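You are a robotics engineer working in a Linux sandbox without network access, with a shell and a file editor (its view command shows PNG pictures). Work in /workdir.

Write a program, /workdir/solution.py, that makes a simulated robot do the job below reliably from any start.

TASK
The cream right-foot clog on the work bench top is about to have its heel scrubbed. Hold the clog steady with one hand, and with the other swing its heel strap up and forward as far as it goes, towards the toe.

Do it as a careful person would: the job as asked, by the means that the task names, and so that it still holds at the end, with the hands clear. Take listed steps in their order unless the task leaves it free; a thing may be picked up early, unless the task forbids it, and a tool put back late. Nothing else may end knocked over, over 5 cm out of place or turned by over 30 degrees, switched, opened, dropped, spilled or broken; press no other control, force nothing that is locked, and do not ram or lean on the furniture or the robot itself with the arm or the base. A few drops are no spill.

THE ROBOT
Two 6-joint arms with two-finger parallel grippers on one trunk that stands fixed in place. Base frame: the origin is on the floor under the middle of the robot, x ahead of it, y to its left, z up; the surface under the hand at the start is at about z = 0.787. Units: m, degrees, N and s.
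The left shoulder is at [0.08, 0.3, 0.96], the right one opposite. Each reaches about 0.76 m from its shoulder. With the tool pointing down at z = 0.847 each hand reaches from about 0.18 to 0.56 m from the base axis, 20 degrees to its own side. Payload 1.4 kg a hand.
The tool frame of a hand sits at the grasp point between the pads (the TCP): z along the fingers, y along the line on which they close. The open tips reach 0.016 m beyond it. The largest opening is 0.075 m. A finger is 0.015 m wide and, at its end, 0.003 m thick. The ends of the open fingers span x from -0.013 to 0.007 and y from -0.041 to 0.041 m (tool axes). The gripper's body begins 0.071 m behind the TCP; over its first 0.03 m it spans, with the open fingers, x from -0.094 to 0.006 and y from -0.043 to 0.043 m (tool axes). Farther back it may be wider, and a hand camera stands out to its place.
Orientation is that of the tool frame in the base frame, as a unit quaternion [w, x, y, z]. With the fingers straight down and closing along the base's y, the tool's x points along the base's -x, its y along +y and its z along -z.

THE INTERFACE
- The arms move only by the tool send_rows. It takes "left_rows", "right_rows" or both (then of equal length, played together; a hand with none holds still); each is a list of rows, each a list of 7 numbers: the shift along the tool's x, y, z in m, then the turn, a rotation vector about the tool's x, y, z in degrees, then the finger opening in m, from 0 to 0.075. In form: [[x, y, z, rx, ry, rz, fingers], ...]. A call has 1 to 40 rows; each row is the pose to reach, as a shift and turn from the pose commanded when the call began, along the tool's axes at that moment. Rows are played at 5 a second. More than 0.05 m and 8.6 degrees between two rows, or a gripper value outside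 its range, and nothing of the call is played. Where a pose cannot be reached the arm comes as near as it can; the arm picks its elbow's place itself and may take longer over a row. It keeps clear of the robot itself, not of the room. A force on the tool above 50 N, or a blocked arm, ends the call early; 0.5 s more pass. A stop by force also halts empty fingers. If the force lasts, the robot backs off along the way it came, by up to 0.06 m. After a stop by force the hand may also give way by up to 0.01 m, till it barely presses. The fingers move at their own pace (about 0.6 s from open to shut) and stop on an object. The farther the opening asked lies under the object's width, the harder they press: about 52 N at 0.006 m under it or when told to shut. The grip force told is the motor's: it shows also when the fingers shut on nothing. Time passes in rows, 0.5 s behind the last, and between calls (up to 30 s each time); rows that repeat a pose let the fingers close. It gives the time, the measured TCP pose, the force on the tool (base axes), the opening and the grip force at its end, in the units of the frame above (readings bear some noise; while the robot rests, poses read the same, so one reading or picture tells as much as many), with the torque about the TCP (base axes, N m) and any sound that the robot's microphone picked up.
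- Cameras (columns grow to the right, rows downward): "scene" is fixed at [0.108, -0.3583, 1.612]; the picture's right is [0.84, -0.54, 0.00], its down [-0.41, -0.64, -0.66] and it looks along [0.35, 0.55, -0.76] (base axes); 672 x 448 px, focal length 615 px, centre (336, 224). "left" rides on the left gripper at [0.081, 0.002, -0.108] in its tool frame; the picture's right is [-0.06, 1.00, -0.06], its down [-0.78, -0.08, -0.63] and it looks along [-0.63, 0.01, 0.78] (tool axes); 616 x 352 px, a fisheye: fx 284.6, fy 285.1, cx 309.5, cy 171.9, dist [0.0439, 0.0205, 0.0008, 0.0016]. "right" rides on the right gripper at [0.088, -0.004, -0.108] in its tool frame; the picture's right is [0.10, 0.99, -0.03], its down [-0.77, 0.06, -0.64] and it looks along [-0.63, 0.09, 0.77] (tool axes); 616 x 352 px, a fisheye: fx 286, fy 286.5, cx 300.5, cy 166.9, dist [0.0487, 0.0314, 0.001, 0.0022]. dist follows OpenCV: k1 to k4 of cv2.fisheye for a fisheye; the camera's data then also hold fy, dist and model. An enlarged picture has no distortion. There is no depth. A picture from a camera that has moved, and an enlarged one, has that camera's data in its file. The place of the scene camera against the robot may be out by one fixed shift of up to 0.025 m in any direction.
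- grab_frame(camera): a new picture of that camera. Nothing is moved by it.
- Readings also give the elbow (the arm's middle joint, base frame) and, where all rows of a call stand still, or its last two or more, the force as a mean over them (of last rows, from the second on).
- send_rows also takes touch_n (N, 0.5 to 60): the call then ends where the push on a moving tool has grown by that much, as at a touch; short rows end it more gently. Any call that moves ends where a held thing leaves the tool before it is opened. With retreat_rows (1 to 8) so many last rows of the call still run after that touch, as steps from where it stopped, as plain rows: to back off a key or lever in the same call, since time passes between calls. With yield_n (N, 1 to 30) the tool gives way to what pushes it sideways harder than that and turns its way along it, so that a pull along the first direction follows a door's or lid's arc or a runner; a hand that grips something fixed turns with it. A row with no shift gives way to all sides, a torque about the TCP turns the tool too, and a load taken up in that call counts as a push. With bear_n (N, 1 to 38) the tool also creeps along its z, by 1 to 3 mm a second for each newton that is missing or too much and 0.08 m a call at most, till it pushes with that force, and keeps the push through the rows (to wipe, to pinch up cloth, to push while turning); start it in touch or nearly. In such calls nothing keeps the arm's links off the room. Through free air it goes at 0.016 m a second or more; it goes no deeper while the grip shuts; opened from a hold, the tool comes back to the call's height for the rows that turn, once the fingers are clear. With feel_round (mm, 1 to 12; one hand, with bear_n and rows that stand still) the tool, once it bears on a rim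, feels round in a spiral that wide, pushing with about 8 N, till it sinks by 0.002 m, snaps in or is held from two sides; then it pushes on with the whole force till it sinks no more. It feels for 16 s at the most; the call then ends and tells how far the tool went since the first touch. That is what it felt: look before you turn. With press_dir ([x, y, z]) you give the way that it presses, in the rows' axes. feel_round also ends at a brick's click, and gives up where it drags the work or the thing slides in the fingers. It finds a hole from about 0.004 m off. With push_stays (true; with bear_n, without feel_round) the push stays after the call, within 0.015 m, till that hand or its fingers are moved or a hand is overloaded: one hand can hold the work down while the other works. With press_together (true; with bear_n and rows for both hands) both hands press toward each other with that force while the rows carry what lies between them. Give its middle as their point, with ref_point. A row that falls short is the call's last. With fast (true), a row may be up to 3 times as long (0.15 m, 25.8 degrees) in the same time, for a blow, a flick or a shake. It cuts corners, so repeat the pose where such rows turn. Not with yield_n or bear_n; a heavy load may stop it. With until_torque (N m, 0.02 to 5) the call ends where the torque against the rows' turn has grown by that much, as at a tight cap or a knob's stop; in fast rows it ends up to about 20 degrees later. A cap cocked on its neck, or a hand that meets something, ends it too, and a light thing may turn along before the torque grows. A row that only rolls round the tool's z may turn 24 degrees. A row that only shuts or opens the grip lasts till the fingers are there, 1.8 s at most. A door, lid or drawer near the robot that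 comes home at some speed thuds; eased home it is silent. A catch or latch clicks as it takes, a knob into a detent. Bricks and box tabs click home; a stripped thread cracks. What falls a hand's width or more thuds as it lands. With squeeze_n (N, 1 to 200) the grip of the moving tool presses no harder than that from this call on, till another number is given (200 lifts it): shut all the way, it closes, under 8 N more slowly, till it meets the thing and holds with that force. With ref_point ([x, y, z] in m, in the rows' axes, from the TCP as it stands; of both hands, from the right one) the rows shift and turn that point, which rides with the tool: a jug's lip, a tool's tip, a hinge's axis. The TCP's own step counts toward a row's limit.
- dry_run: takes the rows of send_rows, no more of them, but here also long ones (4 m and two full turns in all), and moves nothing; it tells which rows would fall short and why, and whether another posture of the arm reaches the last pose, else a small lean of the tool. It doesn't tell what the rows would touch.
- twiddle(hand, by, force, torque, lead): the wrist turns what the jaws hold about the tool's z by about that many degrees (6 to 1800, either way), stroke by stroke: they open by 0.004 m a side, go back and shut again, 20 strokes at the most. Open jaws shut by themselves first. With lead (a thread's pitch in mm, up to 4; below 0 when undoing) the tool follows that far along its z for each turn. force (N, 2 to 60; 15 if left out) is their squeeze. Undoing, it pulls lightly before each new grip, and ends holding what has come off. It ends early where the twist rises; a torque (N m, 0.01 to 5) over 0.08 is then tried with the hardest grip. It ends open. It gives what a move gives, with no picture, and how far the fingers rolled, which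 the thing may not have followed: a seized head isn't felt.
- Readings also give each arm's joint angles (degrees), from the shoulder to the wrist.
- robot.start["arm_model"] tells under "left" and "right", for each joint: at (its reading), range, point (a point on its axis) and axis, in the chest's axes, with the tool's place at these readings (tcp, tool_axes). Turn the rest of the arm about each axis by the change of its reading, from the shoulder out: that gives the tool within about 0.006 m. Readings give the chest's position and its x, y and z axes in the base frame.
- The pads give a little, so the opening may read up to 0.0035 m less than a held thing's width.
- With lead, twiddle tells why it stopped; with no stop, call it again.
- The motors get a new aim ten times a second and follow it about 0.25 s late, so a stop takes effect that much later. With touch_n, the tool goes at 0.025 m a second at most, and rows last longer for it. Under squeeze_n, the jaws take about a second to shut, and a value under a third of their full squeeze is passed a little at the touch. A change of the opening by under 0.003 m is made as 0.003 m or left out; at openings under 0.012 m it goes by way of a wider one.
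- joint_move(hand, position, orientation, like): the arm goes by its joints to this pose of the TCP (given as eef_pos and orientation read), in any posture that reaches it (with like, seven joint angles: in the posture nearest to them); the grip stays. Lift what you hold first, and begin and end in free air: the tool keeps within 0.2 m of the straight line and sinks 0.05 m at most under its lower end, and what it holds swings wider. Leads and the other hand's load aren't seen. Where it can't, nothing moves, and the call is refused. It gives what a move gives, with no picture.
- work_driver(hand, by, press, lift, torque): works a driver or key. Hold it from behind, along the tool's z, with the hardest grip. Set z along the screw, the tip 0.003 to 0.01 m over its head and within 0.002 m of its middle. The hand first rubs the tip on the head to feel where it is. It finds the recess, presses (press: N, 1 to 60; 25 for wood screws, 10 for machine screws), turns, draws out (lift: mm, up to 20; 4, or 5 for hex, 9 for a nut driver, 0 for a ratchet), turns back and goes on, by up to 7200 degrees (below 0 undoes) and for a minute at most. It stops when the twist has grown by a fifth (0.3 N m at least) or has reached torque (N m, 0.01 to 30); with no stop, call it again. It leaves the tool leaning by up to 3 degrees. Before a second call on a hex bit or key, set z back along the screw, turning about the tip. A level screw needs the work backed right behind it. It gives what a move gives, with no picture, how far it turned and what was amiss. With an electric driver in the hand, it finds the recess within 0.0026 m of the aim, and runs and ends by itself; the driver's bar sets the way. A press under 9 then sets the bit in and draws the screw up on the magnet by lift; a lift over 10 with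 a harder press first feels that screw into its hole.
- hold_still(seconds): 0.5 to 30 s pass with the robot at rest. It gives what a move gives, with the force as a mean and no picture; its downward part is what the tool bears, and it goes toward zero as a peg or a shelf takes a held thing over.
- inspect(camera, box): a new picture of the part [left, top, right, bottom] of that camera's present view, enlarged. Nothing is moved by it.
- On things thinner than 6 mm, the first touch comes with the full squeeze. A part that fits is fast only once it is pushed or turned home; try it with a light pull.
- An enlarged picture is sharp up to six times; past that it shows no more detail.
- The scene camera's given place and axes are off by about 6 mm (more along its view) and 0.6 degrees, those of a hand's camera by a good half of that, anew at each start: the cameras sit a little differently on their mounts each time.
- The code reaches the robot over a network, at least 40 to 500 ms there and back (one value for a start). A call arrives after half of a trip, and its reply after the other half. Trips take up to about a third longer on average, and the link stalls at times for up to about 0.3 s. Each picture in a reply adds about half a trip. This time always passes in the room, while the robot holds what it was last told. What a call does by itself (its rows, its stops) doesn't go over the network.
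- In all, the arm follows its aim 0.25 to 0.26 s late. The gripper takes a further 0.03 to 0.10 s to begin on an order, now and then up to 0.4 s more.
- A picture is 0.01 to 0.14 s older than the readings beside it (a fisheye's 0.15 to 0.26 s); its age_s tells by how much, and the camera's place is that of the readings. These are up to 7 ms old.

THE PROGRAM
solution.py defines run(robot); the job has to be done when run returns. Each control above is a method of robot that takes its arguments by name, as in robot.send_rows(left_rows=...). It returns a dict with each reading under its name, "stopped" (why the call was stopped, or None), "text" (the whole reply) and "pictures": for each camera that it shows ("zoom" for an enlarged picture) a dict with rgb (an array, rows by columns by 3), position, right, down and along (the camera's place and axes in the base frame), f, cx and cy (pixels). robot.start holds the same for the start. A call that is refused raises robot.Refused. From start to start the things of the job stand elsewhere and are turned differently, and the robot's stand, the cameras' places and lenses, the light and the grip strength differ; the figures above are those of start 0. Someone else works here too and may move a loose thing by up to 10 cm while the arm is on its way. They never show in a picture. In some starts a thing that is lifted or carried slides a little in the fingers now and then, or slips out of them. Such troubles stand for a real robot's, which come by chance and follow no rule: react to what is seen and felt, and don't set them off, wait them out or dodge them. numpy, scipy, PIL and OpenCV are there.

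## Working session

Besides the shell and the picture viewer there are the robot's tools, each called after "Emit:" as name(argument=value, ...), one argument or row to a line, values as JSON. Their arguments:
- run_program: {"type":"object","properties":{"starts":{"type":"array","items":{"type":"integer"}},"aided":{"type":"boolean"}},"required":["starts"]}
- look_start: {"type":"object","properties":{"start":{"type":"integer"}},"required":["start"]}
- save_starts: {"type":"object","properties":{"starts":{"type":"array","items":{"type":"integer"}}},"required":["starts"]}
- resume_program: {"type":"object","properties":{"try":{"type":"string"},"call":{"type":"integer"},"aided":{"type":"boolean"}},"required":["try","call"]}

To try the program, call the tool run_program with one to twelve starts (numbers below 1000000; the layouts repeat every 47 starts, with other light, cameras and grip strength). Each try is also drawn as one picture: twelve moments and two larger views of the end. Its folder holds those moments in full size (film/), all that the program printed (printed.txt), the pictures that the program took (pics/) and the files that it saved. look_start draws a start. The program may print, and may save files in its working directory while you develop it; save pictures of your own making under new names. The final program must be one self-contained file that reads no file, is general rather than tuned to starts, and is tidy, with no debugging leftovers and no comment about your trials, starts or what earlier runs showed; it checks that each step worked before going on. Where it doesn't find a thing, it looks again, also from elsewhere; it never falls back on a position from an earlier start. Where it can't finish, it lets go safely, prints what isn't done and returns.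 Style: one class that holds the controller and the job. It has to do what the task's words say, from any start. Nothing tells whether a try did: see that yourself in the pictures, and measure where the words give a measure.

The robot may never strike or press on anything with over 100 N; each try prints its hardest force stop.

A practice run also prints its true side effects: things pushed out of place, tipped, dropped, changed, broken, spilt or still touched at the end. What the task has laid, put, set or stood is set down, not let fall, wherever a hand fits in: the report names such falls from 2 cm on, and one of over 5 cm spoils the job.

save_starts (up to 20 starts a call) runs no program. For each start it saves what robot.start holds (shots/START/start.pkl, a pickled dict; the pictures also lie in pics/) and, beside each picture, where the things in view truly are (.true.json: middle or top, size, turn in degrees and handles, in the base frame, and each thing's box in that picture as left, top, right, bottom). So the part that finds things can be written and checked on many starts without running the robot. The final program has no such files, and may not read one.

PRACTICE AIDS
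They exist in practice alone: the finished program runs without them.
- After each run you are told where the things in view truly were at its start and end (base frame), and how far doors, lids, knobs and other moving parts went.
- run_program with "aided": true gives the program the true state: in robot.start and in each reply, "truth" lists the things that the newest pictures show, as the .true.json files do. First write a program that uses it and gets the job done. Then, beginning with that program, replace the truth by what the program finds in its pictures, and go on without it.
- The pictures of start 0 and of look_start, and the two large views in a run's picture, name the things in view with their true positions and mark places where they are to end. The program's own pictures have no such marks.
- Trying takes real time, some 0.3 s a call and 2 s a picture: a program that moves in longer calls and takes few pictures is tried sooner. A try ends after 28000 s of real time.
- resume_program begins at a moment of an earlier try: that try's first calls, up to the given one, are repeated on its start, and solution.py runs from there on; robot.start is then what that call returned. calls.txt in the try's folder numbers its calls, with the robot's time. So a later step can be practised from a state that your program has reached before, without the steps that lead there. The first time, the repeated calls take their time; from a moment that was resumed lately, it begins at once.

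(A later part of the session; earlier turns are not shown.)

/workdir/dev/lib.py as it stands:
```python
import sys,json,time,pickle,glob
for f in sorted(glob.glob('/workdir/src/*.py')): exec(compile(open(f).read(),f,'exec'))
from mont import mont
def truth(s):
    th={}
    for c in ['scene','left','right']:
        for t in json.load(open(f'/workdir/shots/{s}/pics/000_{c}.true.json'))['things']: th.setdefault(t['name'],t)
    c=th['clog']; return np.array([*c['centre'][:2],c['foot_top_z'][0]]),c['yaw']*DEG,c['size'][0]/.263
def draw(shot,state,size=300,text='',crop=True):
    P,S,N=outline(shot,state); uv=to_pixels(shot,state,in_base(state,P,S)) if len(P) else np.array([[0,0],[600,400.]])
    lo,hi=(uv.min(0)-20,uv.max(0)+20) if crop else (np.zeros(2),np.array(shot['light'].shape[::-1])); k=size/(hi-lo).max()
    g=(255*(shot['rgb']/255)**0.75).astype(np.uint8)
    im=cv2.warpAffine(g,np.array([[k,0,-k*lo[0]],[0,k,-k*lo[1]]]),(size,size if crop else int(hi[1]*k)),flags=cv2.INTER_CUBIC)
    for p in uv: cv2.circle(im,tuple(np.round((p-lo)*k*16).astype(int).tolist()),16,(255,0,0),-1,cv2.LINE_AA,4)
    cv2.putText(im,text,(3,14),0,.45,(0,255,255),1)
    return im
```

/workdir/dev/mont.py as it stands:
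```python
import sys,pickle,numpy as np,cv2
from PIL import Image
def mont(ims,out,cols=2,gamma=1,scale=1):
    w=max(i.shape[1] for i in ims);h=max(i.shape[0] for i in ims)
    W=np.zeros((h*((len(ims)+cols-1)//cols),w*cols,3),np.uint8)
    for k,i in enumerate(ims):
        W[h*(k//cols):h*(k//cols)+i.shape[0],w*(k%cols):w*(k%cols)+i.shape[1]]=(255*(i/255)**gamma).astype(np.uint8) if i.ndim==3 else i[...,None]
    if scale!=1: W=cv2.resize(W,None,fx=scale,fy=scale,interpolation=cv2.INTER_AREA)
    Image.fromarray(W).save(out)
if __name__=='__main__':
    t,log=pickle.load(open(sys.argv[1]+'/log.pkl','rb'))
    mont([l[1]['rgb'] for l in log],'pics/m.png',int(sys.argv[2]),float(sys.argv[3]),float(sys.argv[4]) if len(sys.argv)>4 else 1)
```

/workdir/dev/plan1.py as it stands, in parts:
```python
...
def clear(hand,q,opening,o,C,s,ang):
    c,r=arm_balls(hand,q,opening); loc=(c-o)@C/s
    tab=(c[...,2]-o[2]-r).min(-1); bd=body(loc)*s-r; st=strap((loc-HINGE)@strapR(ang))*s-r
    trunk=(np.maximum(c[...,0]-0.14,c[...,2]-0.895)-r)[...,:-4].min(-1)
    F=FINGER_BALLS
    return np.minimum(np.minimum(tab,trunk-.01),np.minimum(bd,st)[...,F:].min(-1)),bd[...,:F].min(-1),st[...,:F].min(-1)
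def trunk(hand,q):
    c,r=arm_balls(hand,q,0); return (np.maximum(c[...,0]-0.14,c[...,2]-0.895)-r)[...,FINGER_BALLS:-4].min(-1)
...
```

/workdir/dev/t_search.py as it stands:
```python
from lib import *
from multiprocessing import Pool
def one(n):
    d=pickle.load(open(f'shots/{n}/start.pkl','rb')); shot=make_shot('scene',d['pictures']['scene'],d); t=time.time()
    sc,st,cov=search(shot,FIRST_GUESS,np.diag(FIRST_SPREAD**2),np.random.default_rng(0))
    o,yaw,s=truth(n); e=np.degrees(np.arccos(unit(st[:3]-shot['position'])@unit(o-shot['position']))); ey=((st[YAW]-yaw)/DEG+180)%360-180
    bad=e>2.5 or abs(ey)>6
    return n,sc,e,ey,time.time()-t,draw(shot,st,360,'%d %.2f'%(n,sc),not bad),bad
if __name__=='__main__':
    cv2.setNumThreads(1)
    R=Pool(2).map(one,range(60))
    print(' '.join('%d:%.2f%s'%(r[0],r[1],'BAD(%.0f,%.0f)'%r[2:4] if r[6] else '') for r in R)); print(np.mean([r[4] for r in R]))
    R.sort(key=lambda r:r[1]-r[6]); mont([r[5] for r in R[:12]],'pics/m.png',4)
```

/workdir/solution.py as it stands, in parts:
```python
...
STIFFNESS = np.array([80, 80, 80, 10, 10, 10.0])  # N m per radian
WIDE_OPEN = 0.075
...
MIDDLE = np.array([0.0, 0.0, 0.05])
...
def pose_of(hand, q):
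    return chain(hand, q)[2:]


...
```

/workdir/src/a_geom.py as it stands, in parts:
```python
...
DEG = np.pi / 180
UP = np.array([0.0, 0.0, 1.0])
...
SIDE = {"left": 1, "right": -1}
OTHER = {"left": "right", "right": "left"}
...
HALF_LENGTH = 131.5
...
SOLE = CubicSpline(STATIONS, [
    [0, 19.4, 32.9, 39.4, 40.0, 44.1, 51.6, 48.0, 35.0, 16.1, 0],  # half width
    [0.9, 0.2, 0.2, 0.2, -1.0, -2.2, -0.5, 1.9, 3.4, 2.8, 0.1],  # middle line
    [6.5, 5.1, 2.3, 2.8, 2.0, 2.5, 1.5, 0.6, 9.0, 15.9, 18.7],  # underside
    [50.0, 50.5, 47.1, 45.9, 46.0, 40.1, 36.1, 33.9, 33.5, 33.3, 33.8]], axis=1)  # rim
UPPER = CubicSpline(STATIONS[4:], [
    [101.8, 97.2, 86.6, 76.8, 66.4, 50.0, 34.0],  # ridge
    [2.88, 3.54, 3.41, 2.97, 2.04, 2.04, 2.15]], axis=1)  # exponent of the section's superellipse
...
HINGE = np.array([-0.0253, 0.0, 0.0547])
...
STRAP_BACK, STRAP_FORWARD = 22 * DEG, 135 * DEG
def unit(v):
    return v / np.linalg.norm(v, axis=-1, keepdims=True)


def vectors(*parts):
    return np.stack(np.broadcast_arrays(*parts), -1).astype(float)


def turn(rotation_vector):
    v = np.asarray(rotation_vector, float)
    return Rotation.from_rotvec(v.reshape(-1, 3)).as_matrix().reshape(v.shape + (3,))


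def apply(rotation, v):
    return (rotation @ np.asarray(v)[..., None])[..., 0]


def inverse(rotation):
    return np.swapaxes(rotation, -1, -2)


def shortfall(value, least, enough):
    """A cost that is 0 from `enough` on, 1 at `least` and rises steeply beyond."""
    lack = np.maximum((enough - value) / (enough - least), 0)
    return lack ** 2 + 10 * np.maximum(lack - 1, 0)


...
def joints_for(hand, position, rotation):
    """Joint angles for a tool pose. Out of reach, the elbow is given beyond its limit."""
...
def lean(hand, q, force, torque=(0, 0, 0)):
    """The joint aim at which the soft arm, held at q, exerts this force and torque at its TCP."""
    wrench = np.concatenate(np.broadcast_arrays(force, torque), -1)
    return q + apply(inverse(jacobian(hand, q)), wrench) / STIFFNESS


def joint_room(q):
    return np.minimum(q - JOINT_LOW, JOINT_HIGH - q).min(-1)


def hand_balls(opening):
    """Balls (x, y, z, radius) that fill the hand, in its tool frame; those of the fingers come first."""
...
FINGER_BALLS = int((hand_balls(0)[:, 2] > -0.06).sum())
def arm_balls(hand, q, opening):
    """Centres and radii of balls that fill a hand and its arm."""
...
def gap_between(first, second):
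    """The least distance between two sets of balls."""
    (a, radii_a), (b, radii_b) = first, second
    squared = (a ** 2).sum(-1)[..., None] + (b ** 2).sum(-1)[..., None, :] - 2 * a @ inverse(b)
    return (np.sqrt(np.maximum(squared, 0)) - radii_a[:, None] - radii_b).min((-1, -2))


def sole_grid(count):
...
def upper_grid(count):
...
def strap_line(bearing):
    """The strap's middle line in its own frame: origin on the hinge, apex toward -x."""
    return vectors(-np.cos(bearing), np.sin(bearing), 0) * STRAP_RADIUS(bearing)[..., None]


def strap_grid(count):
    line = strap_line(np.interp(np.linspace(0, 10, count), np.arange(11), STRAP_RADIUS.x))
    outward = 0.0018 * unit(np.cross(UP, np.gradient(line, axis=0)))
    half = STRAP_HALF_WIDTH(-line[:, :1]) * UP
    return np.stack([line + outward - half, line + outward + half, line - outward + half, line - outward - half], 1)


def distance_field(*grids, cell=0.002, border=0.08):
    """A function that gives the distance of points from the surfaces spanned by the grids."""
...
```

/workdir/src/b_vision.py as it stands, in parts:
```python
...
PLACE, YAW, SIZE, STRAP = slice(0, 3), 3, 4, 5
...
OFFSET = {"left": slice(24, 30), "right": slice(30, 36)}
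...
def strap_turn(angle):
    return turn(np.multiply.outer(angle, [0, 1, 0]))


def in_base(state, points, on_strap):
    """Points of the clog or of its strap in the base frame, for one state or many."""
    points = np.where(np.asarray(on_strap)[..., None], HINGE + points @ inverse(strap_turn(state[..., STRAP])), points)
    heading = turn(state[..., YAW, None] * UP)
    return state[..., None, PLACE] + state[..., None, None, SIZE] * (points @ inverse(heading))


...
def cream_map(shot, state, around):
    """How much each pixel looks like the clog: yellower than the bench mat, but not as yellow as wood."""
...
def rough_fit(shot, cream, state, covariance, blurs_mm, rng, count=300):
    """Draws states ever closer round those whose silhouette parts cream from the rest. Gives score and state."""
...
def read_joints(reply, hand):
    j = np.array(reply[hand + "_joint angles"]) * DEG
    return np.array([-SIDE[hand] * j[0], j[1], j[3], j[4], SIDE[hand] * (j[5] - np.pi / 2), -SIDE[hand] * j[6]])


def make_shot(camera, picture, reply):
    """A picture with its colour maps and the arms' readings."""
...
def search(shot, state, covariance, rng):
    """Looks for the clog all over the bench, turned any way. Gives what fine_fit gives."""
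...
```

View /workdir/pics/m.png

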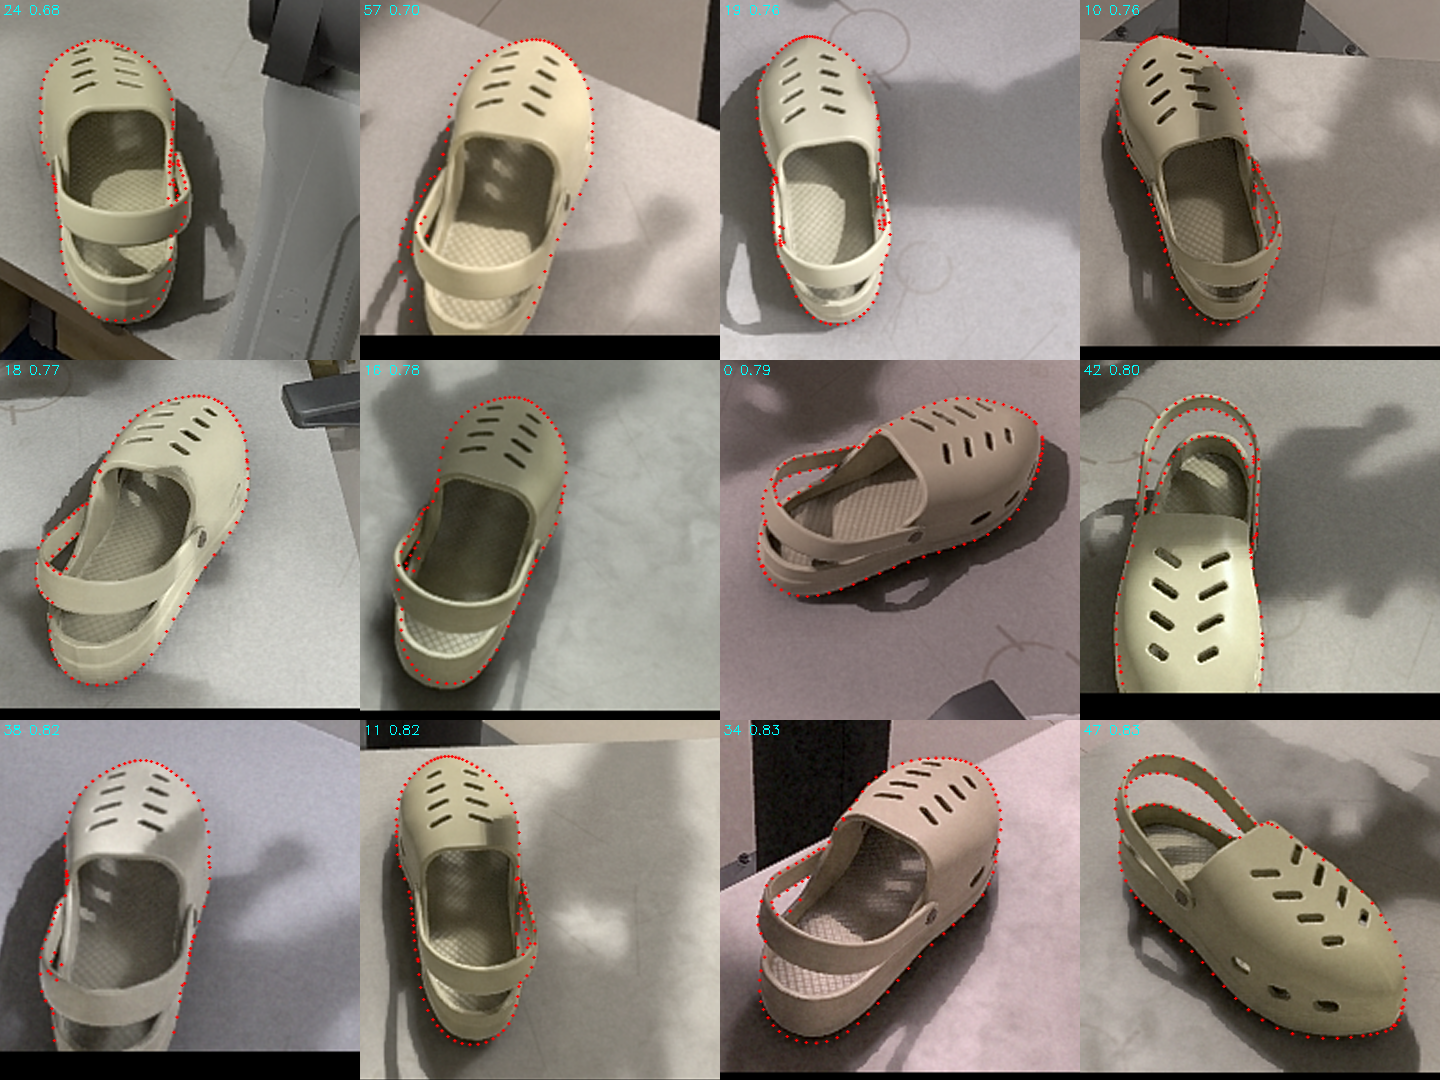

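```bash
cd /workdir
cat > src/c_plan.py <<'E'
FROM_CLOG = distance_field(sole_grid(60), upper_grid(40))
FROM_STRAP = distance_field(strap_grid(60))
GRIP_OPENING = 0.04
STAND_OFF = 0.07


def combinations(*values):
    return np.array(list(itertools.product(*values)), float).T


def with_strap_at(state, angle):
    return np.r_[state[:STRAP], angle, state[STRAP + 1:]]


def joints_at(hand, state, touch, back=0.0):
    """Joint readings that put the hand at a touch (a tool pose on clog or strap), or so far short of it."""
    part = turn(state[YAW] * UP) @ strap_turn(state[STRAP] * touch["on_strap"])
    rotation = part @ touch["axes"]
    position = in_base(state, touch["point"].reshape(-1, 3), touch["on_strap"]).reshape(touch["point"].shape)
    return joints_for(hand, position - back * rotation[..., 2], rotation) - state[OFFSET[hand]]


def trunk_room(centres, radii):
    """How far a hand and its forearm are from the robot's trunk."""
    return (np.maximum(centres[..., 0] - 0.15, centres[..., 2] - 0.905) - radii)[..., :-4].min(-1)


def clearances(hand, state, q, opening):
    """The room round the arm, that of its fingers from the clog, and that of its fingers from the strap."""
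    centres, radii = arm_balls(hand, q + state[OFFSET[hand]], opening)
    local = (centres - state[PLACE]) @ turn(state[YAW] * UP) / state[SIZE]
    bench = local[..., 2] * state[SIZE] - radii
    clog = FROM_CLOG(local) * state[SIZE] - radii
    strap = FROM_STRAP((local - HINGE) @ strap_turn(state[STRAP])) * state[SIZE] - radii
    room = np.min([bench.min(-1), trunk_room(centres, radii), np.minimum(clog, strap)[..., FINGER_BALLS:].min(-1)], 0)
    return room, clog[..., :FINGER_BALLS].min(-1), strap[..., :FINGER_BALLS].min(-1)


def pick(touches, which):
    return {key: value[which] for key, value in touches.items()}


def aimed_axes(heading, tilt, roll):
    """Tool axes that point along a level heading, tilted down, and rolled from the camera hanging below."""
    level = np.stack([np.broadcast_to(-UP, heading.shape), np.cross(UP, heading), heading], -1)
    return level @ turn(np.outer(tilt, [0, 1, 0])) @ turn(np.outer(roll, UP))


def heel_holds():
    """Shut fingers laid over the heel's rim, under the strap."""
    def rim(t):
        width, _, _, height = SOLE(np.abs(t))
        return vectors(-0.96 * HALF_LENGTH * np.cos(t), 0.86 * np.sign(t) * width, height) / 1000

    where, skew, tilt, roll = combinations(range(-36, 37, 9), range(-45, 46, 15), (18, 26, 34),
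                                           (-110, -90, -70, 70, 90, 110)) * DEG
    inward = unit(np.cross(rim(where + 0.02) - rim(where - 0.02), UP))
    heading = apply(turn(np.outer(skew, UP)), inward)
    axes = aimed_axes(heading, tilt, roll)
    point = rim(where) + 0.014 * heading / np.cos(0.7 * skew)[:, None] + 0.008 * UP - 0.016 * axes[..., 2]
    cost = where ** 2 + (skew / 1.6) ** 2 + ((tilt - 0.42) / 0.45) ** 2 + ((np.abs(roll) - np.pi / 2) / 0.9) ** 2
    return point, axes, 16 * unit(0.1 * inward - UP), cost


def upper_holds():
    """Shut fingertips set on the ridge of the upper."""
    x, heading, tilt, roll = combinations((2, 12, 24, 38, 52), np.arange(0, 360, 20) * DEG,
                                          np.arange(20, 81, 15) * DEG, np.arange(-135, 136, 45) * DEG)
    axes = aimed_axes(vectors(np.cos(heading), np.sin(heading), 0), tilt, roll)
    point = vectors(x, 0, UPPER(np.arccos(-x / HALF_LENGTH))[0] + 10) / 1000 - 0.016 * axes[..., 2]
    push = unit(np.array([-0.3, 0, -1]))
    return point, axes, np.tile(32 * push, (len(x), 1)), 0.3 + (1 - axes[..., 2] @ push) ** 2


def all_holds():
    """Ways to hold the clog down: tool poses that rest on it, the push (N) and how awkward each is."""
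    point, axes, push, cost = (np.concatenate(parts) for parts in zip(heel_holds(), upper_holds()))
    fingers = hand_balls(0)[:FINGER_BALLS]
    for _ in range(4):
        point -= np.outer((FROM_CLOG(point[:, None] + fingers[:, :3] @ inverse(axes)) - fingers[:, 3]).min(-1), UP)
    return {"point": point, "axes": axes, "push": push, "cost": cost, "on_strap": np.zeros(len(cost), bool)}


def all_grips():
    """Ways to pinch the strap from edge to edge, and how awkward each is."""
    bearing, skew, twist, flip = combinations(np.arange(-24, 25, 6) * DEG, np.arange(-60, 61, 10) * DEG,
                                              np.arange(-30, 31, 10) * DEG, (-1, 1))
    along = unit(strap_line(bearing + 0.01) - strap_line(bearing - 0.01))
    z, y = apply(turn(np.outer(skew, UP)), np.cross(along, UP)), np.outer(flip, UP)
    axes = turn(twist[:, None] * along) @ np.stack([np.cross(y, z), y, z], -1)
    cost = (twist / 0.5) ** 2 + (skew / 1.2) ** 2 + bearing ** 2
    return {"point": strap_line(bearing) + apply(axes, [0.003, 0, 0.002]), "axes": axes, "cost": cost,
            "on_strap": np.ones(len(cost), bool)}


HOLDS, GRIPS = all_holds(), all_grips()


def reach_cost(hand, state, touches, opening, force, torque):
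    """Which touches the hand reaches, its joints there, the cost of that, and the fingers' clearances."""
    q = joints_at(hand, state, touches)
    which = np.flatnonzero(joint_room(q) > 2 * DEG)
    q = q[which]
    room, from_clog, from_strap = clearances(hand, state, q, opening)
    aim = lean(hand, q, np.broadcast_to(force, (len(touches["cost"]), 3))[which], torque)
    cost = (touches["cost"][which] + shortfall(room, 0.008, 0.022) + shortfall(joint_room(q), 4 * DEG, 20 * DEG)
            + shortfall(joint_room(aim), 2 * DEG, 10 * DEG) + shortfall(trunk_room(*arm_balls(hand, aim, 0)), 0, 0.02))
    return which, q, cost, from_clog, from_strap


def entry_cost(hand, state, touches, opening):
    """The cost of the straight way in to touches, or out of them."""
    cost = 0
    for back in (STAND_OFF / 2, STAND_OFF):
        q = joints_at(hand, state, touches, back)
        cost = np.maximum(cost, shortfall(joint_room(q), 2 * DEG, 8 * DEG)
                          + shortfall(np.min(clearances(hand, state, q, opening), 0), 0.002, 0.01))
    return cost


def cost_tables(holder, state, angles):
    """For holds and for grips, at each strap angle: the cost of being there, and of getting in or out."""
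    heading = turn(state[YAW] * UP)
    hold_costs, grip_costs = (np.full((2, len(touches["cost"]), len(angles)), np.inf) for touches in (HOLDS, GRIPS))
    for k, angle in enumerate(angles):
        now = with_strap_at(state, angle)
        which, _, cost, _, from_strap = reach_cost(holder, now, HOLDS, 0, HOLDS["push"] @ heading.T, (0, 0, 0))
        lever = 0.07 - HOLDS["point"][which, 0] - 0.016 * HOLDS["axes"][which, 0, 2] + 0.03 * max(angle - 1, 0)
        hold_costs[:, which, k] = (cost + shortfall(from_strap, 0.003, 0.012) + shortfall(lever, 0.025, 0.07),
                                   entry_cost(holder, now, pick(HOLDS, which), 0))
        which, _, cost, from_clog, _ = reach_cost(OTHER[holder], now, GRIPS, GRIP_OPENING,
                                                  8 * heading @ strap_turn(angle) @ UP, 1.2 * heading[:, 1])
        grip_costs[:, which, k] = (cost + shortfall(from_clog, 0.001, 0.008),
                                   entry_cost(OTHER[holder], now, pick(GRIPS, which), GRIP_OPENING))
    return hold_costs, grip_costs


def best_pair(holder, state, angles, hold_cost, grip_cost):
    """The cheapest hold and grip whose arms keep clear of each other over these strap angles."""
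    swinger, best = OTHER[holder], (np.inf, 0, 0)
    grips = np.argsort(grip_cost)[:40]
    q = np.array([joints_at(swinger, with_strap_at(state, angle), pick(GRIPS, grips), back)
                  for angle, back in [(angles[0], STAND_OFF), (angles[-1], STAND_OFF), *zip(angles, 0 * angles)]])
    centres, radii = arm_balls(swinger, q + state[OFFSET[swinger]], GRIP_OPENING)
    coarse = np.r_[0:FINGER_BALLS:3, FINGER_BALLS:len(radii) - 4]
    for hold in np.argsort(hold_cost)[:60]:
        if hold_cost[hold] + grip_cost[grips[0]] >= best[0] - 0.1:
            break
        still = arm_balls(holder, joints_at(holder, state, pick(HOLDS, hold)) + state[OFFSET[holder]], 0)[0]
        gaps = gap_between((centres[..., coarse, :], radii[coarse]), (still[coarse], radii[coarse])).min(0)
        cost = hold_cost[hold] + grip_cost[grips] + shortfall(gaps, 0.006, 0.018)
        best = min(best, (cost.min(), hold, grips[cost.argmin()]))
    return best


def plan_strokes(holder, state):
    """The cheapest strokes (hold, grip, end angle) that bring the strap right forward, with their cost."""
    angles = np.linspace(state[STRAP], STRAP_FORWARD, max(2, 1 + round((STRAP_FORWARD - state[STRAP]) / (14 * DEG))))
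    tables = cost_tables(holder, state, angles)
    last = len(angles) - 1
    plans = {last: (0.0, [])}
    for i in reversed(range(last)):
        plans[i] = (np.inf, [])
        for j in range(last, i, -1):
            holds, grips = (there[:, i:j + 1].max(1) + way[:, [i, j]].max(1) for there, way in tables)
            if holds.min() + grips.min() + 0.5 + plans[j][0] < plans[i][0]:
                cost, hold, grip = best_pair(holder, state, angles[i:j + 1], holds, grips)
                if cost + 0.5 + plans[j][0] < plans[i][0]:
                    plans[i] = (cost + 0.5 + plans[j][0], [(pick(HOLDS, hold), pick(GRIPS, grip), angles[j])] + plans[j][1])
    return plans[0]


E
cat > dev/t_plan.py <<'E'
from lib import *
from multiprocessing import Pool
def desc(st):
    out=''
    for h,g,e in st:
        tip=h['point']+.016*h['axes'][:,2]; z=h['axes'][:,2]; gz=g['axes'][:,2]
        out+=' |%d H(%d,%d az%d t%d) G(y%d ph%d tw%d)'%(round(e/DEG),tip[0]*1e3,tip[1]*1e3,np.arctan2(z[1],z[0])/DEG,-np.arcsin(z[2])/DEG,g['point'][1]*1e3,np.arctan2(gz[1],gz[0])/DEG,round(np.arccos(min(1,abs(g['axes'][2,1])))/DEG))
    return out
def one(n):
    o,yaw,s=truth(n); st=np.r_[o,yaw,s,STRAP_BACK,np.zeros(30)]; t=time.time()
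    P=[(*plan_strokes(h,st),h) for h in SIDE]; c,p,h=min(P,key=lambda a:a[0])
    return '%d %d %s %.1f%s %.0fs'%(n,round(yaw/DEG),h[0],c,desc(p),time.time()-t)
if __name__=='__main__':
    for r in Pool(2).map(one,[int(a) for a in sys.argv[1:]] or range(47)): print(r)
E
export OMP_NUM_THREADS=1 OPENBLAS_NUM_THREADS=1; python3 dev/t_plan.py
```

```text
0 -4 l 1.8 |64 H(2,0 az-59 t65) G(y-22 ph29 tw0) |135 H(-112,3 az14 t26) G(y-29 ph74 tw10) 3s
1 -71 l 2.8 |64 H(-113,0 az35 t18) G(y-35 ph91 tw20) |135 H(-113,0 az35 t26) G(y-29 ph74 tw0) 2s
2 151 l 2.2 |135 H(38,0 az160 t19) G(y27 ph-79 tw10) 2s
3 100 l 2.7 |135 H(38,0 az160 t19) G(y21 ph-44 tw0) 2s
4 -27 r 3.5 |78 H(2,0 az180 t79) G(y26 ph-59 tw10) |135 H(-104,-13 az99 t26) G(y19 ph-86 tw20) 3s
5 -68 l 1.8 |121 H(-111,4 az-20 t18) G(y-30 ph54 tw20) |135 H(-112,0 az0 t26) G(y-13 ph13 tw0) 4s
6 -43 l 0.9 |135 H(-111,4 az-20 t26) G(y-29 ph74 tw0) 5s
7 22 r 1.9 |93 H(-111,-4 az20 t18) G(y35 ph-54 tw10) |135 H(-112,0 az0 t26) G(y27 ph-79 tw10) 2s
8 99 r 14.7 |36 H(-112,4 az-55 t18) G(y33 ph-108 tw30) |107 H(-112,4 az-55 t18) G(y20 ph-68 tw30) |135 H(-112,4 az-55 t26) G(y12 ph-30 tw0) 7s
9 0 l 2.1 |64 H(2,0 az-80 t65) G(y-22 ph39 tw10) |135 H(-113,0 az-35 t26) G(y-29 ph74 tw10) 3s
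10 -166 r 2.2 |93 H(2,0 az-160 t50) G(y-36 ph79 tw0) |135 H(-115,7 az-102 t34) G(y-12 ph23 tw0) 2s
11 -173 r 3.5 |78 H(1,0 az180 t65) G(y-35 ph90 tw10) |135 H(38,0 az-140 t19) G(y-29 ph74 tw0) 2s
12 138 l 2.1 |135 H(38,0 az160 t19) G(y29 ph-59 tw10) 4s
13 146 l 3.9 |93 H(2,0 az160 t50) G(y27 ph-89 tw10) |135 H(37,0 az180 t19) G(y28 ph-70 tw20) 4s
14 137 l 2.6 |93 H(2,0 az180 t50) G(y29 ph-49 tw10) |135 H(51,0 az140 t19) G(y22 ph-34 tw0) 2s
15 -15 l 2.3 |50 H(2,0 az180 t79) G(y-35 ph90 tw10) |135 H(-112,4 az-55 t26) G(y-29 ph74 tw0) 4s
16 139 l 2.1 |135 H(38,0 az160 t19) G(y28 ph-69 tw10) 1s
17 -106 l 2.3 |64 H(-112,3 az15 t18) G(y-36 ph81 tw20) |135 H(-111,-4 az20 t26) G(y-12 ph24 tw10) 6s
18 -120 r 2.1 |135 H(38,0 az-160 t19) G(y-31 ph44 tw10) 4s
19 -113 r 2.6 |135 H(37,0 az180 t19) G(y-36 ph80 tw10) 5s
20 66 r 0.9 |135 H(-111,-4 az20 t26) G(y28 ph-69 tw0) 6s
21 30 r 2.5 |93 H(-111,-4 az20 t18) G(y35 ph-64 tw0) |135 H(-112,0 az0 t26) G(y27 ph-91 tw20) 1s
22 110 l 2.0 |135 H(38,0 az160 t19) G(y22 ph-34 tw0) 2s
23 17 r 1.1 |135 H(-109,-7 az40 t18) G(y20 ph-54 tw0) 2s
24 33 r 1.6 |135 H(-113,0 az35 t26) G(y29 ph-60 tw20) 2s
25 -47 l 1.4 |135 H(-107,10 az-25 t18) G(y-12 ph35 tw20) 4s
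26 9 r 1.4 |135 H(-113,0 az35 t26) G(y27 ph-89 tw10) 2s
27 -61 l 0.9 |135 H(-111,4 az-20 t18) G(y-29 ph74 tw0) 4s
28 34 r 0.9 |135 H(-111,-4 az20 t18) G(y28 ph-69 tw0) 5s
29 90 r 1.9 |64 H(2,0 az-120 t35) G(y33 ph-84 tw0) |135 H(-111,4 az-20 t26) G(y20 ph-54 tw0) 6s
30 -171 r 4.5 |78 H(2,0 az-160 t50) G(y-28 ph98 tw30) |135 H(38,0 az-140 t19) G(y-29 ph74 tw10) 1s
31 60 r 1.1 |135 H(-109,-7 az40 t18) G(y21 ph-44 tw0) 5s
32 24 r 2.7 |121 H(-110,-7 az5 t18) G(y33 ph-84 tw0) |135 H(-112,0 az0 t26) G(y33 ph-94 tw10) 4s
33 0 r 1.9 |78 H(2,0 az80 t79) G(y29 ph-59 tw10) |135 H(-113,0 az-35 t26) G(y27 ph-79 tw0) 2s
34 110 l 2.6 |78 H(2,0 az180 t50) G(y22 ph-34 tw10) |135 H(38,0 az160 t19) G(y22 ph-34 tw10) 2s
35 -68 l 1.1 |135 H(-112,0 az0 t18) G(y-29 ph64 tw10) 5s
36 42 r 1.7 |121 H(-107,-10 az25 t18) G(y29 ph-59 tw10) |135 H(-112,0 az0 t26) G(y20 ph-54 tw0) 3s
37 -81 l 1.5 |78 H(-111,4 az-20 t18) G(y-29 ph64 tw10) |135 H(-112,0 az0 t26) G(y-13 ph13 tw0) 5s
38 -150 r 2.8 |93 H(2,0 az-140 t65) G(y-36 ph79 tw0) |135 H(38,0 az-160 t19) G(y-31 ph34 tw10) 2s
39 166 l 3.6 |93 H(2,0 az180 t35) G(y19 ph-86 tw20) |135 H(38,0 az160 t19) G(y26 ph-59 tw10) 2s
40 164 l 2.8 |107 H(12,0 az160 t35) G(y34 ph-84 tw10) |135 H(51,0 az140 t19) G(y22 ph-24 tw0) 2s
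41 -57 l 1.3 |135 H(-112,-3 az-15 t18) G(y-30 ph54 tw20) 3s
42 37 r 1.7 |107 H(-111,-4 az20 t18) G(y35 ph-64 tw0) |135 H(-112,0 az0 t26) G(y27 ph-79 tw10) 1s
43 43 r 1.2 |135 H(-107,-10 az25 t18) G(y20 ph-65 tw10) 5s
44 -75 l 2.8 |107 H(-113,0 az-35 t18) G(y-39 ph26 tw30) |135 H(-112,0 az0 t26) G(y-13 ph13 tw0) 7s
45 -109 l 2.5 |50 H(-113,7 az29 t18) G(y-35 ph91 tw20) |135 H(-113,0 az35 t26) G(y-21 ph49 tw10) 5s
46 -138 r 2.0 |135 H(38,0 az-140 t19) G(y-30 ph54 tw0) 3s
```

```bash
cd /workdir && cat > src/d_job.py <<'E'
PARKED = np.array([0, 0, 75, 75, 0, 0]) * DEG
FRICTION_LAG = np.array([0.14, 0.45, 0.25, 0.35, 0.23, 0.2]) * DEG
GOOD_FIT = 0.5


class Setback(Exception):
    """A step did not work; the hands let go and the job is taken up again from a new look."""


class ClogJob:
    def __init__(self, robot):
        self.robot = robot
        self.reply = robot.start
        self.aim = {hand: self.joints(hand) for hand in SIDE}
        self.opening = {hand: WIDE_OPEN for hand in SIDE}
        self.last_view = {hand: self.joints(hand) for hand in SIDE}
        self.state, self.covariance = FIRST_GUESS.copy(), np.diag(FIRST_SPREAD ** 2)
        self.rng = np.random.default_rng(0)

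    # Moving

    def joints(self, hand):
        return read_joints(self.reply, hand)

    def pose(self, hand, q=None):
        """The tool's true pose at joint readings q, by default the present ones."""
        return pose_of(hand, (self.joints(hand) if q is None else q) + self.state[OFFSET[hand]])

    def send(self, hand, aims, pace=1.0, **options):
        """Leads the arm's aim through these joint angles."""
        corners = np.vstack([self.aim[hand], aims])
        fine = np.concatenate([np.linspace(a, b, 30) for a, b in zip(corners, corners[1:])])
        position, axes = pose_of(hand, fine)
        turns = Rotation.from_matrix(inverse(axes[:-1]) @ axes[1:]).magnitude()
        shifts = np.linalg.norm(np.diff(position, axis=0), axis=1)
        length = np.r_[0, np.cumsum(np.maximum(shifts / 0.035, turns / (7 * DEG)))] / pace
        marks = np.r_[np.linspace(0, length[-1], int(length[-1]) + 2)[1:], length[-1]]
        steps = np.stack([np.interp(marks, length, angles) for angles in fine.T], -1)
        for part in np.array_split(steps, 1 + (len(steps) - 1) // 40):
            origin, frame = pose_of(hand, self.aim[hand])
            position, axes = pose_of(hand, part)
            rows = np.c_[(position - origin) @ frame, Rotation.from_matrix(frame.T @ axes).as_rotvec(degrees=True),
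                         np.full(len(part), self.opening[hand])]
            self.reply = self.robot.send_rows(**{hand + "_rows": rows.tolist()}, **options)
            self.aim[hand] = part[-1]
            if self.reply["stopped"] or "out of reach" in self.reply["text"]:
                raise Setback(f"the {hand} arm stopped short: {self.reply['stopped'] or 'out of reach'}")

    def move(self, hand, path, pace=1.0, **options):
        """Moves through free air, aiming ahead by what the joints' friction holds back."""
        path = np.atleast_2d(path)
        lead = FRICTION_LAG * np.tanh(np.diff(path, axis=0, prepend=[self.joints(hand)]) / (0.15 * DEG))
        try:
            self.send(hand, path + lead, pace, **options)
        finally:
            self.aim[hand] = np.clip(self.aim[hand], self.joints(hand) - FRICTION_LAG, self.joints(hand) + FRICTION_LAG)

    def glide(self, hand, goal, pace=0.25, **options):
        """Moves the tool in a straight line to the pose at joint readings `goal`."""
        (start, start_axes), (end, end_axes) = pose_of(hand, self.joints(hand)), pose_of(hand, goal)
        share = np.linspace(0, 1, 5)[1:, None]
        axes = start_axes @ turn(share * Rotation.from_matrix(start_axes.T @ end_axes).as_rotvec())
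        self.move(hand, joints_for(hand, start + share * (end - start), axes), pace, **options)

    def miss(self, hand, goal):
        return np.linalg.norm(self.pose(hand)[0] - self.pose(hand, goal)[0])

    def set_fingers(self, hand, opening, **options):
        self.opening[hand] = opening
        self.send(hand, self.aim[hand], **options)

    def free_room(self, hand, q):
        """The room between an arm at q and the clog, the bench, the trunk and the other arm."""
        other = OTHER[hand]
        coarse = np.r_[0, 2, FINGER_BALLS - 8:FINGER_BALLS:2, FINGER_BALLS:FINGER_BALLS + 20]
        balls = [arm_balls(hand, q + self.state[OFFSET[hand]], self.opening[hand]),
                 arm_balls(other, self.joints(other) + self.state[OFFSET[other]], self.opening[other])]
        gap = gap_between(*[(centres[..., coarse, :], radii[coarse]) for centres, radii in balls])
        return np.min([gap, *clearances(hand, self.state, q, self.opening[hand])], 0)

    def travel(self, hand, goal):
        """Goes to `goal` along a curve that keeps clear of things."""
        start = self.joints(hand)
        share = np.linspace(0, 1, 16)[1:, None]
        vias = (start + goal) / 2 + self.rng.normal(size=(250, 6)) * np.linspace(0, 0.7, 250)[:, None] * [.5, .7, .7, 1, 1, 1]
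        paths = (1 - share) ** 2 * start + 2 * share * (1 - share) * vias[:, None] + share ** 2 * goal
        room = self.free_room(hand, paths)
        steps = np.linalg.norm(np.diff(pose_of(hand, paths)[0], axis=1), axis=-1)
        cost = (shortfall(room, 0.01, 0.07) + shortfall(joint_room(paths), 1 * DEG, 6 * DEG)).mean(1) + steps.sum(1)
        best = np.argmin(cost + 0.05 * np.linalg.norm(vias - vias[0], axis=1))
        if room[best].min() < min(0.005, self.free_room(hand, start)):
            raise Setback(f"no clear way for the {hand} arm")
        self.move(hand, paths[best])

    # Seeing

    def shoot(self, camera):
        return make_shot(camera, self.robot.grab_frame(camera=camera)["pictures"][camera], self.reply)

    def doubt(self, index, spread):
        index = np.r_[index]
        self.covariance[index, index] += np.square(spread)

    def look(self, camera):
        """Takes a picture and, if the clog is about where it was thought to be, refines the estimate."""
        shot = self.shoot(camera)
        self.doubt((0, 1, YAW), (0.0015, 0.0015, 0.7 * DEG))
        if camera in SIDE:
            moved = np.linalg.norm(self.joints(camera) - self.last_view[camera])
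            self.doubt(OFFSET[camera], np.interp(moved, [0, 1], [0.1, 0.5]) * DEG)
            self.last_view[camera] = self.joints(camera)
        cream = cream_map(shot, self.state, 0.22)
        guess = rough_fit(shot, cream, self.state, self.covariance, (12, 8, 5, 3), self.rng, 600)[1]
        share, state, covariance = max((fine_fit(shot, start, self.state, self.covariance) for start in (self.state, guess)),
                                       key=lambda fit: fit[0])
        self.fit = share, state, shot
        if share >= GOOD_FIT:
            self.state, self.covariance = state, covariance
        return share >= GOOD_FIT

    def viewpoint(self, hand):
        """Joint readings from which the hand's camera sees the whole clog from above."""
        q = PARKED + self.rng.uniform([-60, -25, -35, -60, -50, -40], [60, 55, 35, 5, 50, 40], (30000, 6)) * DEG
        tcp, axes = self.pose(hand, q)
        sight = self.state[PLACE] + MIDDLE - tcp - apply(axes, [0.085, 0, -0.108])
        cost = (shortfall((unit(sight) * apply(axes, [-0.3, 0, 0.954])).sum(-1), 0.96, 1)
                + ((np.linalg.norm(sight, axis=1) - 0.34) / 0.08) ** 2 + shortfall(-unit(sight)[:, 2], 0.45, 0.75)
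                + shortfall(SIDE[hand] * (tcp[:, 1] - self.state[1]), 0, 0.12) + 0.2 * (q[:, 4:] ** 2).sum(1))
        q, cost = q[np.argsort(cost)[:300]], np.sort(cost)[:300]
        return q[np.argmin(cost + shortfall(self.free_room(hand, q), 0.06, 0.12))]

    def locate(self):
        share, self.state, self.covariance = search(self.shoot("scene"), self.state, self.covariance, self.rng)
        self.doubt((0, 1, 2, YAW), (0.008, 0.008, 0.02, 3 * DEG))
        for hand in SIDE:
            self.travel(hand, self.viewpoint(hand))
            self.look(hand)

    # The job

    def stand_before(self, hand, touch, opening):
        self.opening[hand] = opening
        self.travel(hand, joints_at(hand, self.state, touch, STAND_OFF))
        self.look(hand)
        self.glide(hand, joints_at(hand, self.state, touch, 0.035))
        self.look(hand)

    def reach_in(self, hand, touch):
        goal = joints_at(hand, self.state, touch)
        self.glide(hand, goal)
        if self.miss(hand, goal) > 0.0015:
            self.move(hand, goal)

    def stroke(self, holder, hold, grip, end):
        swinger = OTHER[holder]
        above = {**hold, "point": hold["point"] + 0.005 * UP}
        self.stand_before(holder, above, 0.0)
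        self.reach_in(holder, above)
        push = turn(self.state[YAW] * UP) @ hold["push"]
        self.send(holder, lean(holder, joints_at(holder, self.state, {**hold, "point": hold["point"] - 0.005 * UP}), 0.1 * push), 0.2)
        self.send(holder, lean(holder, self.joints(holder), push), 0.3)
        self.stand_before(swinger, grip, GRIP_OPENING)
        self.reach_in(swinger, grip)
        self.set_fingers(swinger, 0.0)
        self.swing(swinger, grip, end)
        self.send(swinger, self.joints(swinger), 0.3)
        self.set_fingers(swinger, GRIP_OPENING)
        self.back_off(swinger)
        self.send(holder, self.joints(holder), 0.3)
        self.back_off(holder)
        self.doubt((0, 1, YAW, STRAP), (0.01, 0.01, 5 * DEG, 8 * DEG))
        self.look(swinger)

    def back_off(self, hand):
        position, axes = pose_of(hand, self.joints(hand))
        self.glide(hand, joints_for(hand, position - STAND_OFF * axes[:, 2], axes), 0.4)

    def swing(self, hand, grip, end):
        def path(angle):
            return joints_at(hand, with_strap_at(self.state, angle), grip)

        heading = turn(self.state[YAW] * UP)
        radius = -grip["point"][0] * self.state[SIZE]
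        angle, torque = self.state[STRAP], 0.5
        while angle < end:
            angle = min(angle + 14 * DEG, end)
            self.send(hand, lean(hand, path(angle), 0.3 * torque / radius * heading @ strap_turn(angle) @ UP, 0.7 * torque * heading[:, 1]), 0.35)
            x, _, z = (self.pose(hand)[0] - self.state[PLACE]) @ heading - HINGE * self.state[SIZE]
            now = np.arctan2(z, -x)
            rate = (path(now + 0.01) - path(now)) / 0.01
            torque = float(np.clip(rate @ (STIFFNESS * (self.aim[hand] - self.joints(hand))), 0, 4))
            self.note = f"want {angle / DEG:.0f} now {now / DEG:.0f} torque {torque:.1f}"
        self.state[STRAP] = now

    def run(self):
        for hand in SIDE:
            self.move(hand, [np.r_[self.joints(hand)[0], (self.joints(hand) + PARKED)[1:] / 2], PARKED])
        self.locate()
        holder = min(SIDE, key=lambda hand: plan_strokes(hand, self.state)[0])
        for _ in range(3):
            strokes = plan_strokes(holder, self.state)[1]
            self.stroke(holder, *strokes[0])
            for hand in (OTHER[holder], holder):
                self.travel(hand, self.viewpoint(hand))
                self.look(hand)
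            if len(strokes) == 1:
                break


def run(robot):
    ClogJob(robot).run()
E
cat > dev/wrap.py <<'E'


# ---- development wrapper
import pickle, traceback, time, sys
_LOG = []
class _Spy:
    def __init__(s, robot): s.r = robot; s.start = robot.start; s.Refused = robot.Refused; s.job = None
    def __getattr__(s, name):
        def call(**k):
            note = s.job.__dict__.pop('note', None)
            if note: _LOG.append(dict(kind='note', text=note))
            r = getattr(s.r, name)(**k)
            stack = [f.name for f in traceback.extract_stack()[:-1] if hasattr(ClogJob, f.name) and f.name not in ('run', 'send')]
            _LOG.append(dict(kind='call', name=name, args=k, reply=r, stack=stack, state=s.job.state.copy(), cov=s.job.covariance.copy(), aim=dict(s.job.aim), cpu=time.process_time()))
            return r
        return call
def _hook(name):
    f = getattr(ClogJob, name)
    def g(self, *a, **k):
        if name != 'look': _LOG.append(dict(kind=name, args=a, state=self.state.copy()))
        r = f(self, *a, **k)
        if name == 'look': _LOG.append(dict(kind='look', camera=a[0], ok=r, share=_FITS[-1][0] if len(_FITS) < 2 else max(f[0] for f in _FITS), fit=max(_FITS, key=lambda f: f[0])[1], state=self.state.copy()))
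        _FITS.clear()
        return r
    setattr(ClogJob, name, g)
_FITS = []
_fine = fine_fit
def fine_fit(*a, **k):
    r = _fine(*a, **k); _FITS.append(r); return r
_search = search
def search(*a, **k):
    r = _search(*a, **k); _FITS.clear(); _LOG.append(dict(kind='look', camera='search ' + a[0]['camera'], ok=r[0] > GOOD_FIT, share=r[0], fit=r[1], state=r[1])); return r
_hook('look'); _hook('stroke')
_init = Setback.__init__ if 'Setback' in globals() else None
def run(robot):
    spy = _Spy(robot); job = spy.job = ClogJob(spy)
    try: job.run()
    except BaseException: _LOG.append(dict(kind='note', text=traceback.format_exc()[-900:])); print('EXC', traceback.format_exc()[-200:])
    pickle.dump((robot.start, _LOG), open('log.pkl', 'wb'))
E
cat > dev/show.py <<'E'
from lib import *
from t_plan import desc
import os
def tr(r):
    t={x['name']:x for x in r.get('truth',[])}
    if 'clog' not in t: return ''
    c=t['clog']; return 'T(%d %d y%d t%d s%s)'%(c['centre'][0]*1e3,c['centre'][1]*1e3,c['yaw'],c['tilt'],round(t['right heel strap']['now']) if 'right heel strap' in t else '?')
def show(run,level):
    start,L=pickle.load(open(run+'/log.pkl','rb')); ims=[]; reply=start; last=''; n=0
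    t={x['name']:x for x in start.get('truth',[])}
    print('==',run,(t['clog']['foot_top_z'][0],round(t['clog']['size'][0]/.263,3)) if 'clog' in t else '',tr(start)); last=tr(start)
    shot=make_shot('scene',start['pictures']['scene'],start)
    for e in L:
        if e['kind']=='call':
            r=e['reply']; n+=1
            if e['name'] in('grab_frame','inspect'): c=e['args']['camera']; shot=make_shot(c,list(r['pictures'].values())[0] if c not in r['pictures'] else r['pictures'][c],reply); continue
            if e['name']=='dry_run': continue
            reply=r; h=[k[:-5] for k in e['args'] if k.endswith('t_rows')] or ['left']; h=h[0]; T=tr(r)
            if level>2 or r['stopped'] or 'out of reach' in r['text'] or (level>0 and T and T!=last) or (level>1 and 'move' not in e['stack']):
                print(n,h[0],'>'.join(e['stack'][-2:]),'F',np.round(r[h+'_wrist_force']).astype(int),'g%.1f'%(r[h+'_finger_gap']*1e3),T if T!=last else '',r['stopped'] or '',r['text'][:200] if 'out of reach' in r['text'] else '')
            last=T or last
        elif e['kind']=='look':
            s=e['state']; ims.append(draw(shot,e['fit'],480,'%d %s %.2f'%(n,e['camera'],e['share']),False)[:320])
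            if level>1 or not e['ok']: print(n,'  look',e['camera'],'%.2f'%e['share'],(s[:3]*1e3).round().astype(int),'y%.1f k%.3f s%.0f'%(((s[3]/DEG+180)%360-180),s[4],s[5]/DEG))
        elif e['kind']=='stroke': print('STROKE',e['args'][0],desc([e['args'][1:]]))
        elif e['kind']=='note' and (level>0 or not e['text'].startswith('want')): print('     ',e['text'])
    return ims
if __name__=='__main__':
    ims=[]
    for run in sys.argv[2:]: ims+=show(run,int(sys.argv[1]))
    mont(ims[:24],'pics/m.png',4)
E
cat src/*.py dev/wrap.py > solution.py
```

```text
(no output)
```

Emit:
run_program(
  starts=[20,16],
  aided=true,
)

```text
start 20: the program ran to its end; ended at 80 s after 40 calls; force stops 0; side effects: none; picture: runs/017_start20/film.png
truly, at the start (base frame, m): clog middle [0.557, 0.084, 0.842], turned 66.0 degrees; right heel strap middle [0.526, 0.006, 0.87], turned to 22.0 degrees (shut 8.0, open 135.0)
truly, at the end (base frame, m): clog middle [0.557, 0.082, 0.842], turned 67.0 degrees; right heel strap middle [0.566, 0.099, 0.891], turned to 135.0 degrees (shut 8.0, open 135.0)
truly, parts that move: right heel strap turns from 8 (shut) to 135 (open) degrees: 22 at the start, 21.3 to 135 on the way, 135 at the end

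start 16: the program ran to its end; ended at 96 s after 40 calls; force stops 0; side effects: none; picture: runs/017_start16/film.png
truly, at the start (base frame, m): clog middle [0.593, -0.047, 0.77], turned 139.0 degrees; right heel strap middle [0.656, -0.098, 0.798], turned to 22.0 degrees (shut 8.0, open 135.0)
truly, at the end (base frame, m): clog middle [0.597, -0.054, 0.77], turned 136.0 degrees; right heel strap middle [0.587, -0.043, 0.822], turned to 130.1 degrees (shut 8.0, open 135.0)
truly, parts that move: right heel strap turns from 8 (shut) to 135 (open) degrees: 22 at the start, 21.9 to 130.1 on the way, 130.1 at the end; polish drawer slides from 0 (shut) to 350 (open) mm: 0 at the start, 0 to 0 on the way, 0 at the end; brush drawer slides from 0 (shut) to 350 (open) mm: 59.4 at the start, 59.4 to 59.4 on the way, 59.4 at the end
```

```bash
cd /workdir && python3 dev/show.py 2 runs/017_start20 runs/017_start16
```

```text
== runs/017_start20 (0.792, 1.0) T(557 84 y66 t0 s22)
3   look search scene 0.84 [567  52 791] y65.6 k0.973 s21
5   look left 0.98 [555  75 787] y65.5 k1.005 s21
7   look right 0.72 [556  80 785] y65.1 k1.003 s21
STROKE right  |135 H(-111,-4 az20 t18) G(y28 ph-69 tw0)
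9   look right 0.82 [553  73 800] y64.7 k0.985 s21
11   look right 0.75 [553  72 800] y64.5 k0.984 s21
14 r stroke F [-1 -1  4] g0.0 T(557 83 y66 t0 s22)  
15 r stroke F [-1 -1 16] g0.0   
17   look left 0.80 [554  73 798] y64.7 k0.988 s21
19   look left 0.84 [555  73 797] y65.1 k0.990 s21
21 l stroke>set_fingers F [-3  2  1] g22.4 T(557 83 y66 t0 s21)  
22 l stroke>swing F [ 0 -3 -3] g22.4 T(557 84 y67 t0 s34)  
      want 35 now 36 torque 2.1
23 l stroke>swing F [-4 -5 -4] g22.4 T(556 84 y68 t0 s50)  
      want 49 now 53 torque 2.0
24 l stroke>swing F [-3 -3  0] g22.4 T(556 84 y68 t0 s65)  
      want 63 now 67 torque 1.7
25 l stroke>swing F [-2 -4  0] g22.4 T(556 84 y68 t1 s79)  
      want 77 now 81 torque 1.3
26 l stroke>swing F [-4 -2  1] g22.4 T(557 83 y68 t1 s93)  
      want 91 now 95 torque 1.0
27 l stroke>swing F [-2 -2  2] g22.4 T(557 84 y67 t0 s106)  
      want 105 now 107 torque 1.1
28 l stroke>swing F [-1 -1  3] g22.4 T(557 84 y67 t0 s120)  
      want 119 now 122 torque 1.2
29 l stroke>swing F [ 0 -1  2] g22.4 T(557 84 y67 t0 s133)  
      want 133 now 135 torque 1.7
30 l stroke>swing F [-3 -3  4] g22.4 T(557 84 y67 t0 s135)  
      want 135 now 138 torque 2.2
31 l stroke F [-1 -1 -1] g22.4   
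32 l stroke>set_fingers F [-1  1  0] g40.3   
34 r stroke F [-1 -1  3] g0.0   
35 r glide>move F [ 0  1 -4] g0.0 T(557 82 y67 t0 s135)  
36   look left 0.85 [559  73 798] y68.9 k0.989 s136
38   look left 0.99 [556  73 798] y66.1 k0.990 s136
40   look right 0.94 [554  71 797] y65.8 k0.989 s136
== runs/017_start16 (0.722, 0.977) T(593 -47 y139 t0 s22)
3   look search scene 0.90 [625 -71 730] y140.7 k0.948 s22
5   look left 0.97 [602 -52 714] y137.6 k0.992 s22
7   look right 0.91 [604 -49 717] y137.3 k0.986 s23
STROKE left  |135 H(38,0 az160 t19) G(y28 ph-69 tw10)
9   look left 0.84 [602 -46 715] y137.6 k0.990 s22
11   look left 0.89 [601 -46 715] y137.8 k0.991 s22
13 l stroke F [-5  3  6] g0.0 T(594 -47 y139 t0 s22)  
14 l stroke F [-7  5 28] g0.0   
16   look right 0.89 [604 -44 724] y139.0 k0.976 s22
18   look right 0.75 [602 -45 724] y138.7 k0.974 s22
21 r stroke>set_fingers F [4 0 0] g21.8 T(594 -48 y139 t0 s22)  
22 r stroke>swing F [11 -2 -5] g21.8 T(591 -49 y135 t0 s26)  
      want 36 now 27 torque 4.0
23 r stroke>swing F [ 6 -5 -6] g22.3 T(595 -45 y141 t1 s55)  
      want 50 now 58 torque 4.0
24 r stroke>swing F [ 9 -5 -6] g22.3 T(597 -45 y142 t2 s70)  
      want 64 now 74 torque 4.0
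25 r stroke>swing F [ 9 -5 -3] g22.3 T(597 -45 y142 t3 s83)  
      want 78 now 87 torque 4.0
26 r stroke>swing F [10 -5 -1] g22.3 T(597 -45 y141 t3 s96)  
      want 92 now 101 torque 2.9
27 r stroke>swing F [10 -3  0] g22.2 T(597 -47 y140 t2 s106)  
      want 106 now 110 torque 2.6
28 r stroke>swing F [ 9 -1  1] g22.2 T(597 -48 y139 t2 s119)  
      want 120 now 123 torque 2.1
29 r stroke>swing F [9 1 2] g22.2 T(595 -51 y138 t2 s129)  
      want 134 now 133 torque 2.3
30 r stroke>swing F [9 1 2] g22.2 T(595 -51 y138 t2 s130)  
      want 135 now 134 torque 2.4
31 r stroke F [ 4  1 -2] g22.2 T(595 -53 y136 t1 s130)  
32 r stroke>set_fingers F [1 0 0] g40.2 T(596 -54 y136 t0 s130)  
34 l stroke F [-7  2  5] g0.0 T(597 -54 y136 t0 s130)  
36   look right 0.93 [601 -47 722] y134.3 k0.973 s129
38   look right 0.92 [603 -47 721] y134.8 k0.975 s130
40   look left 0.85 [604 -50 720] y135.4 k0.976 s130
```

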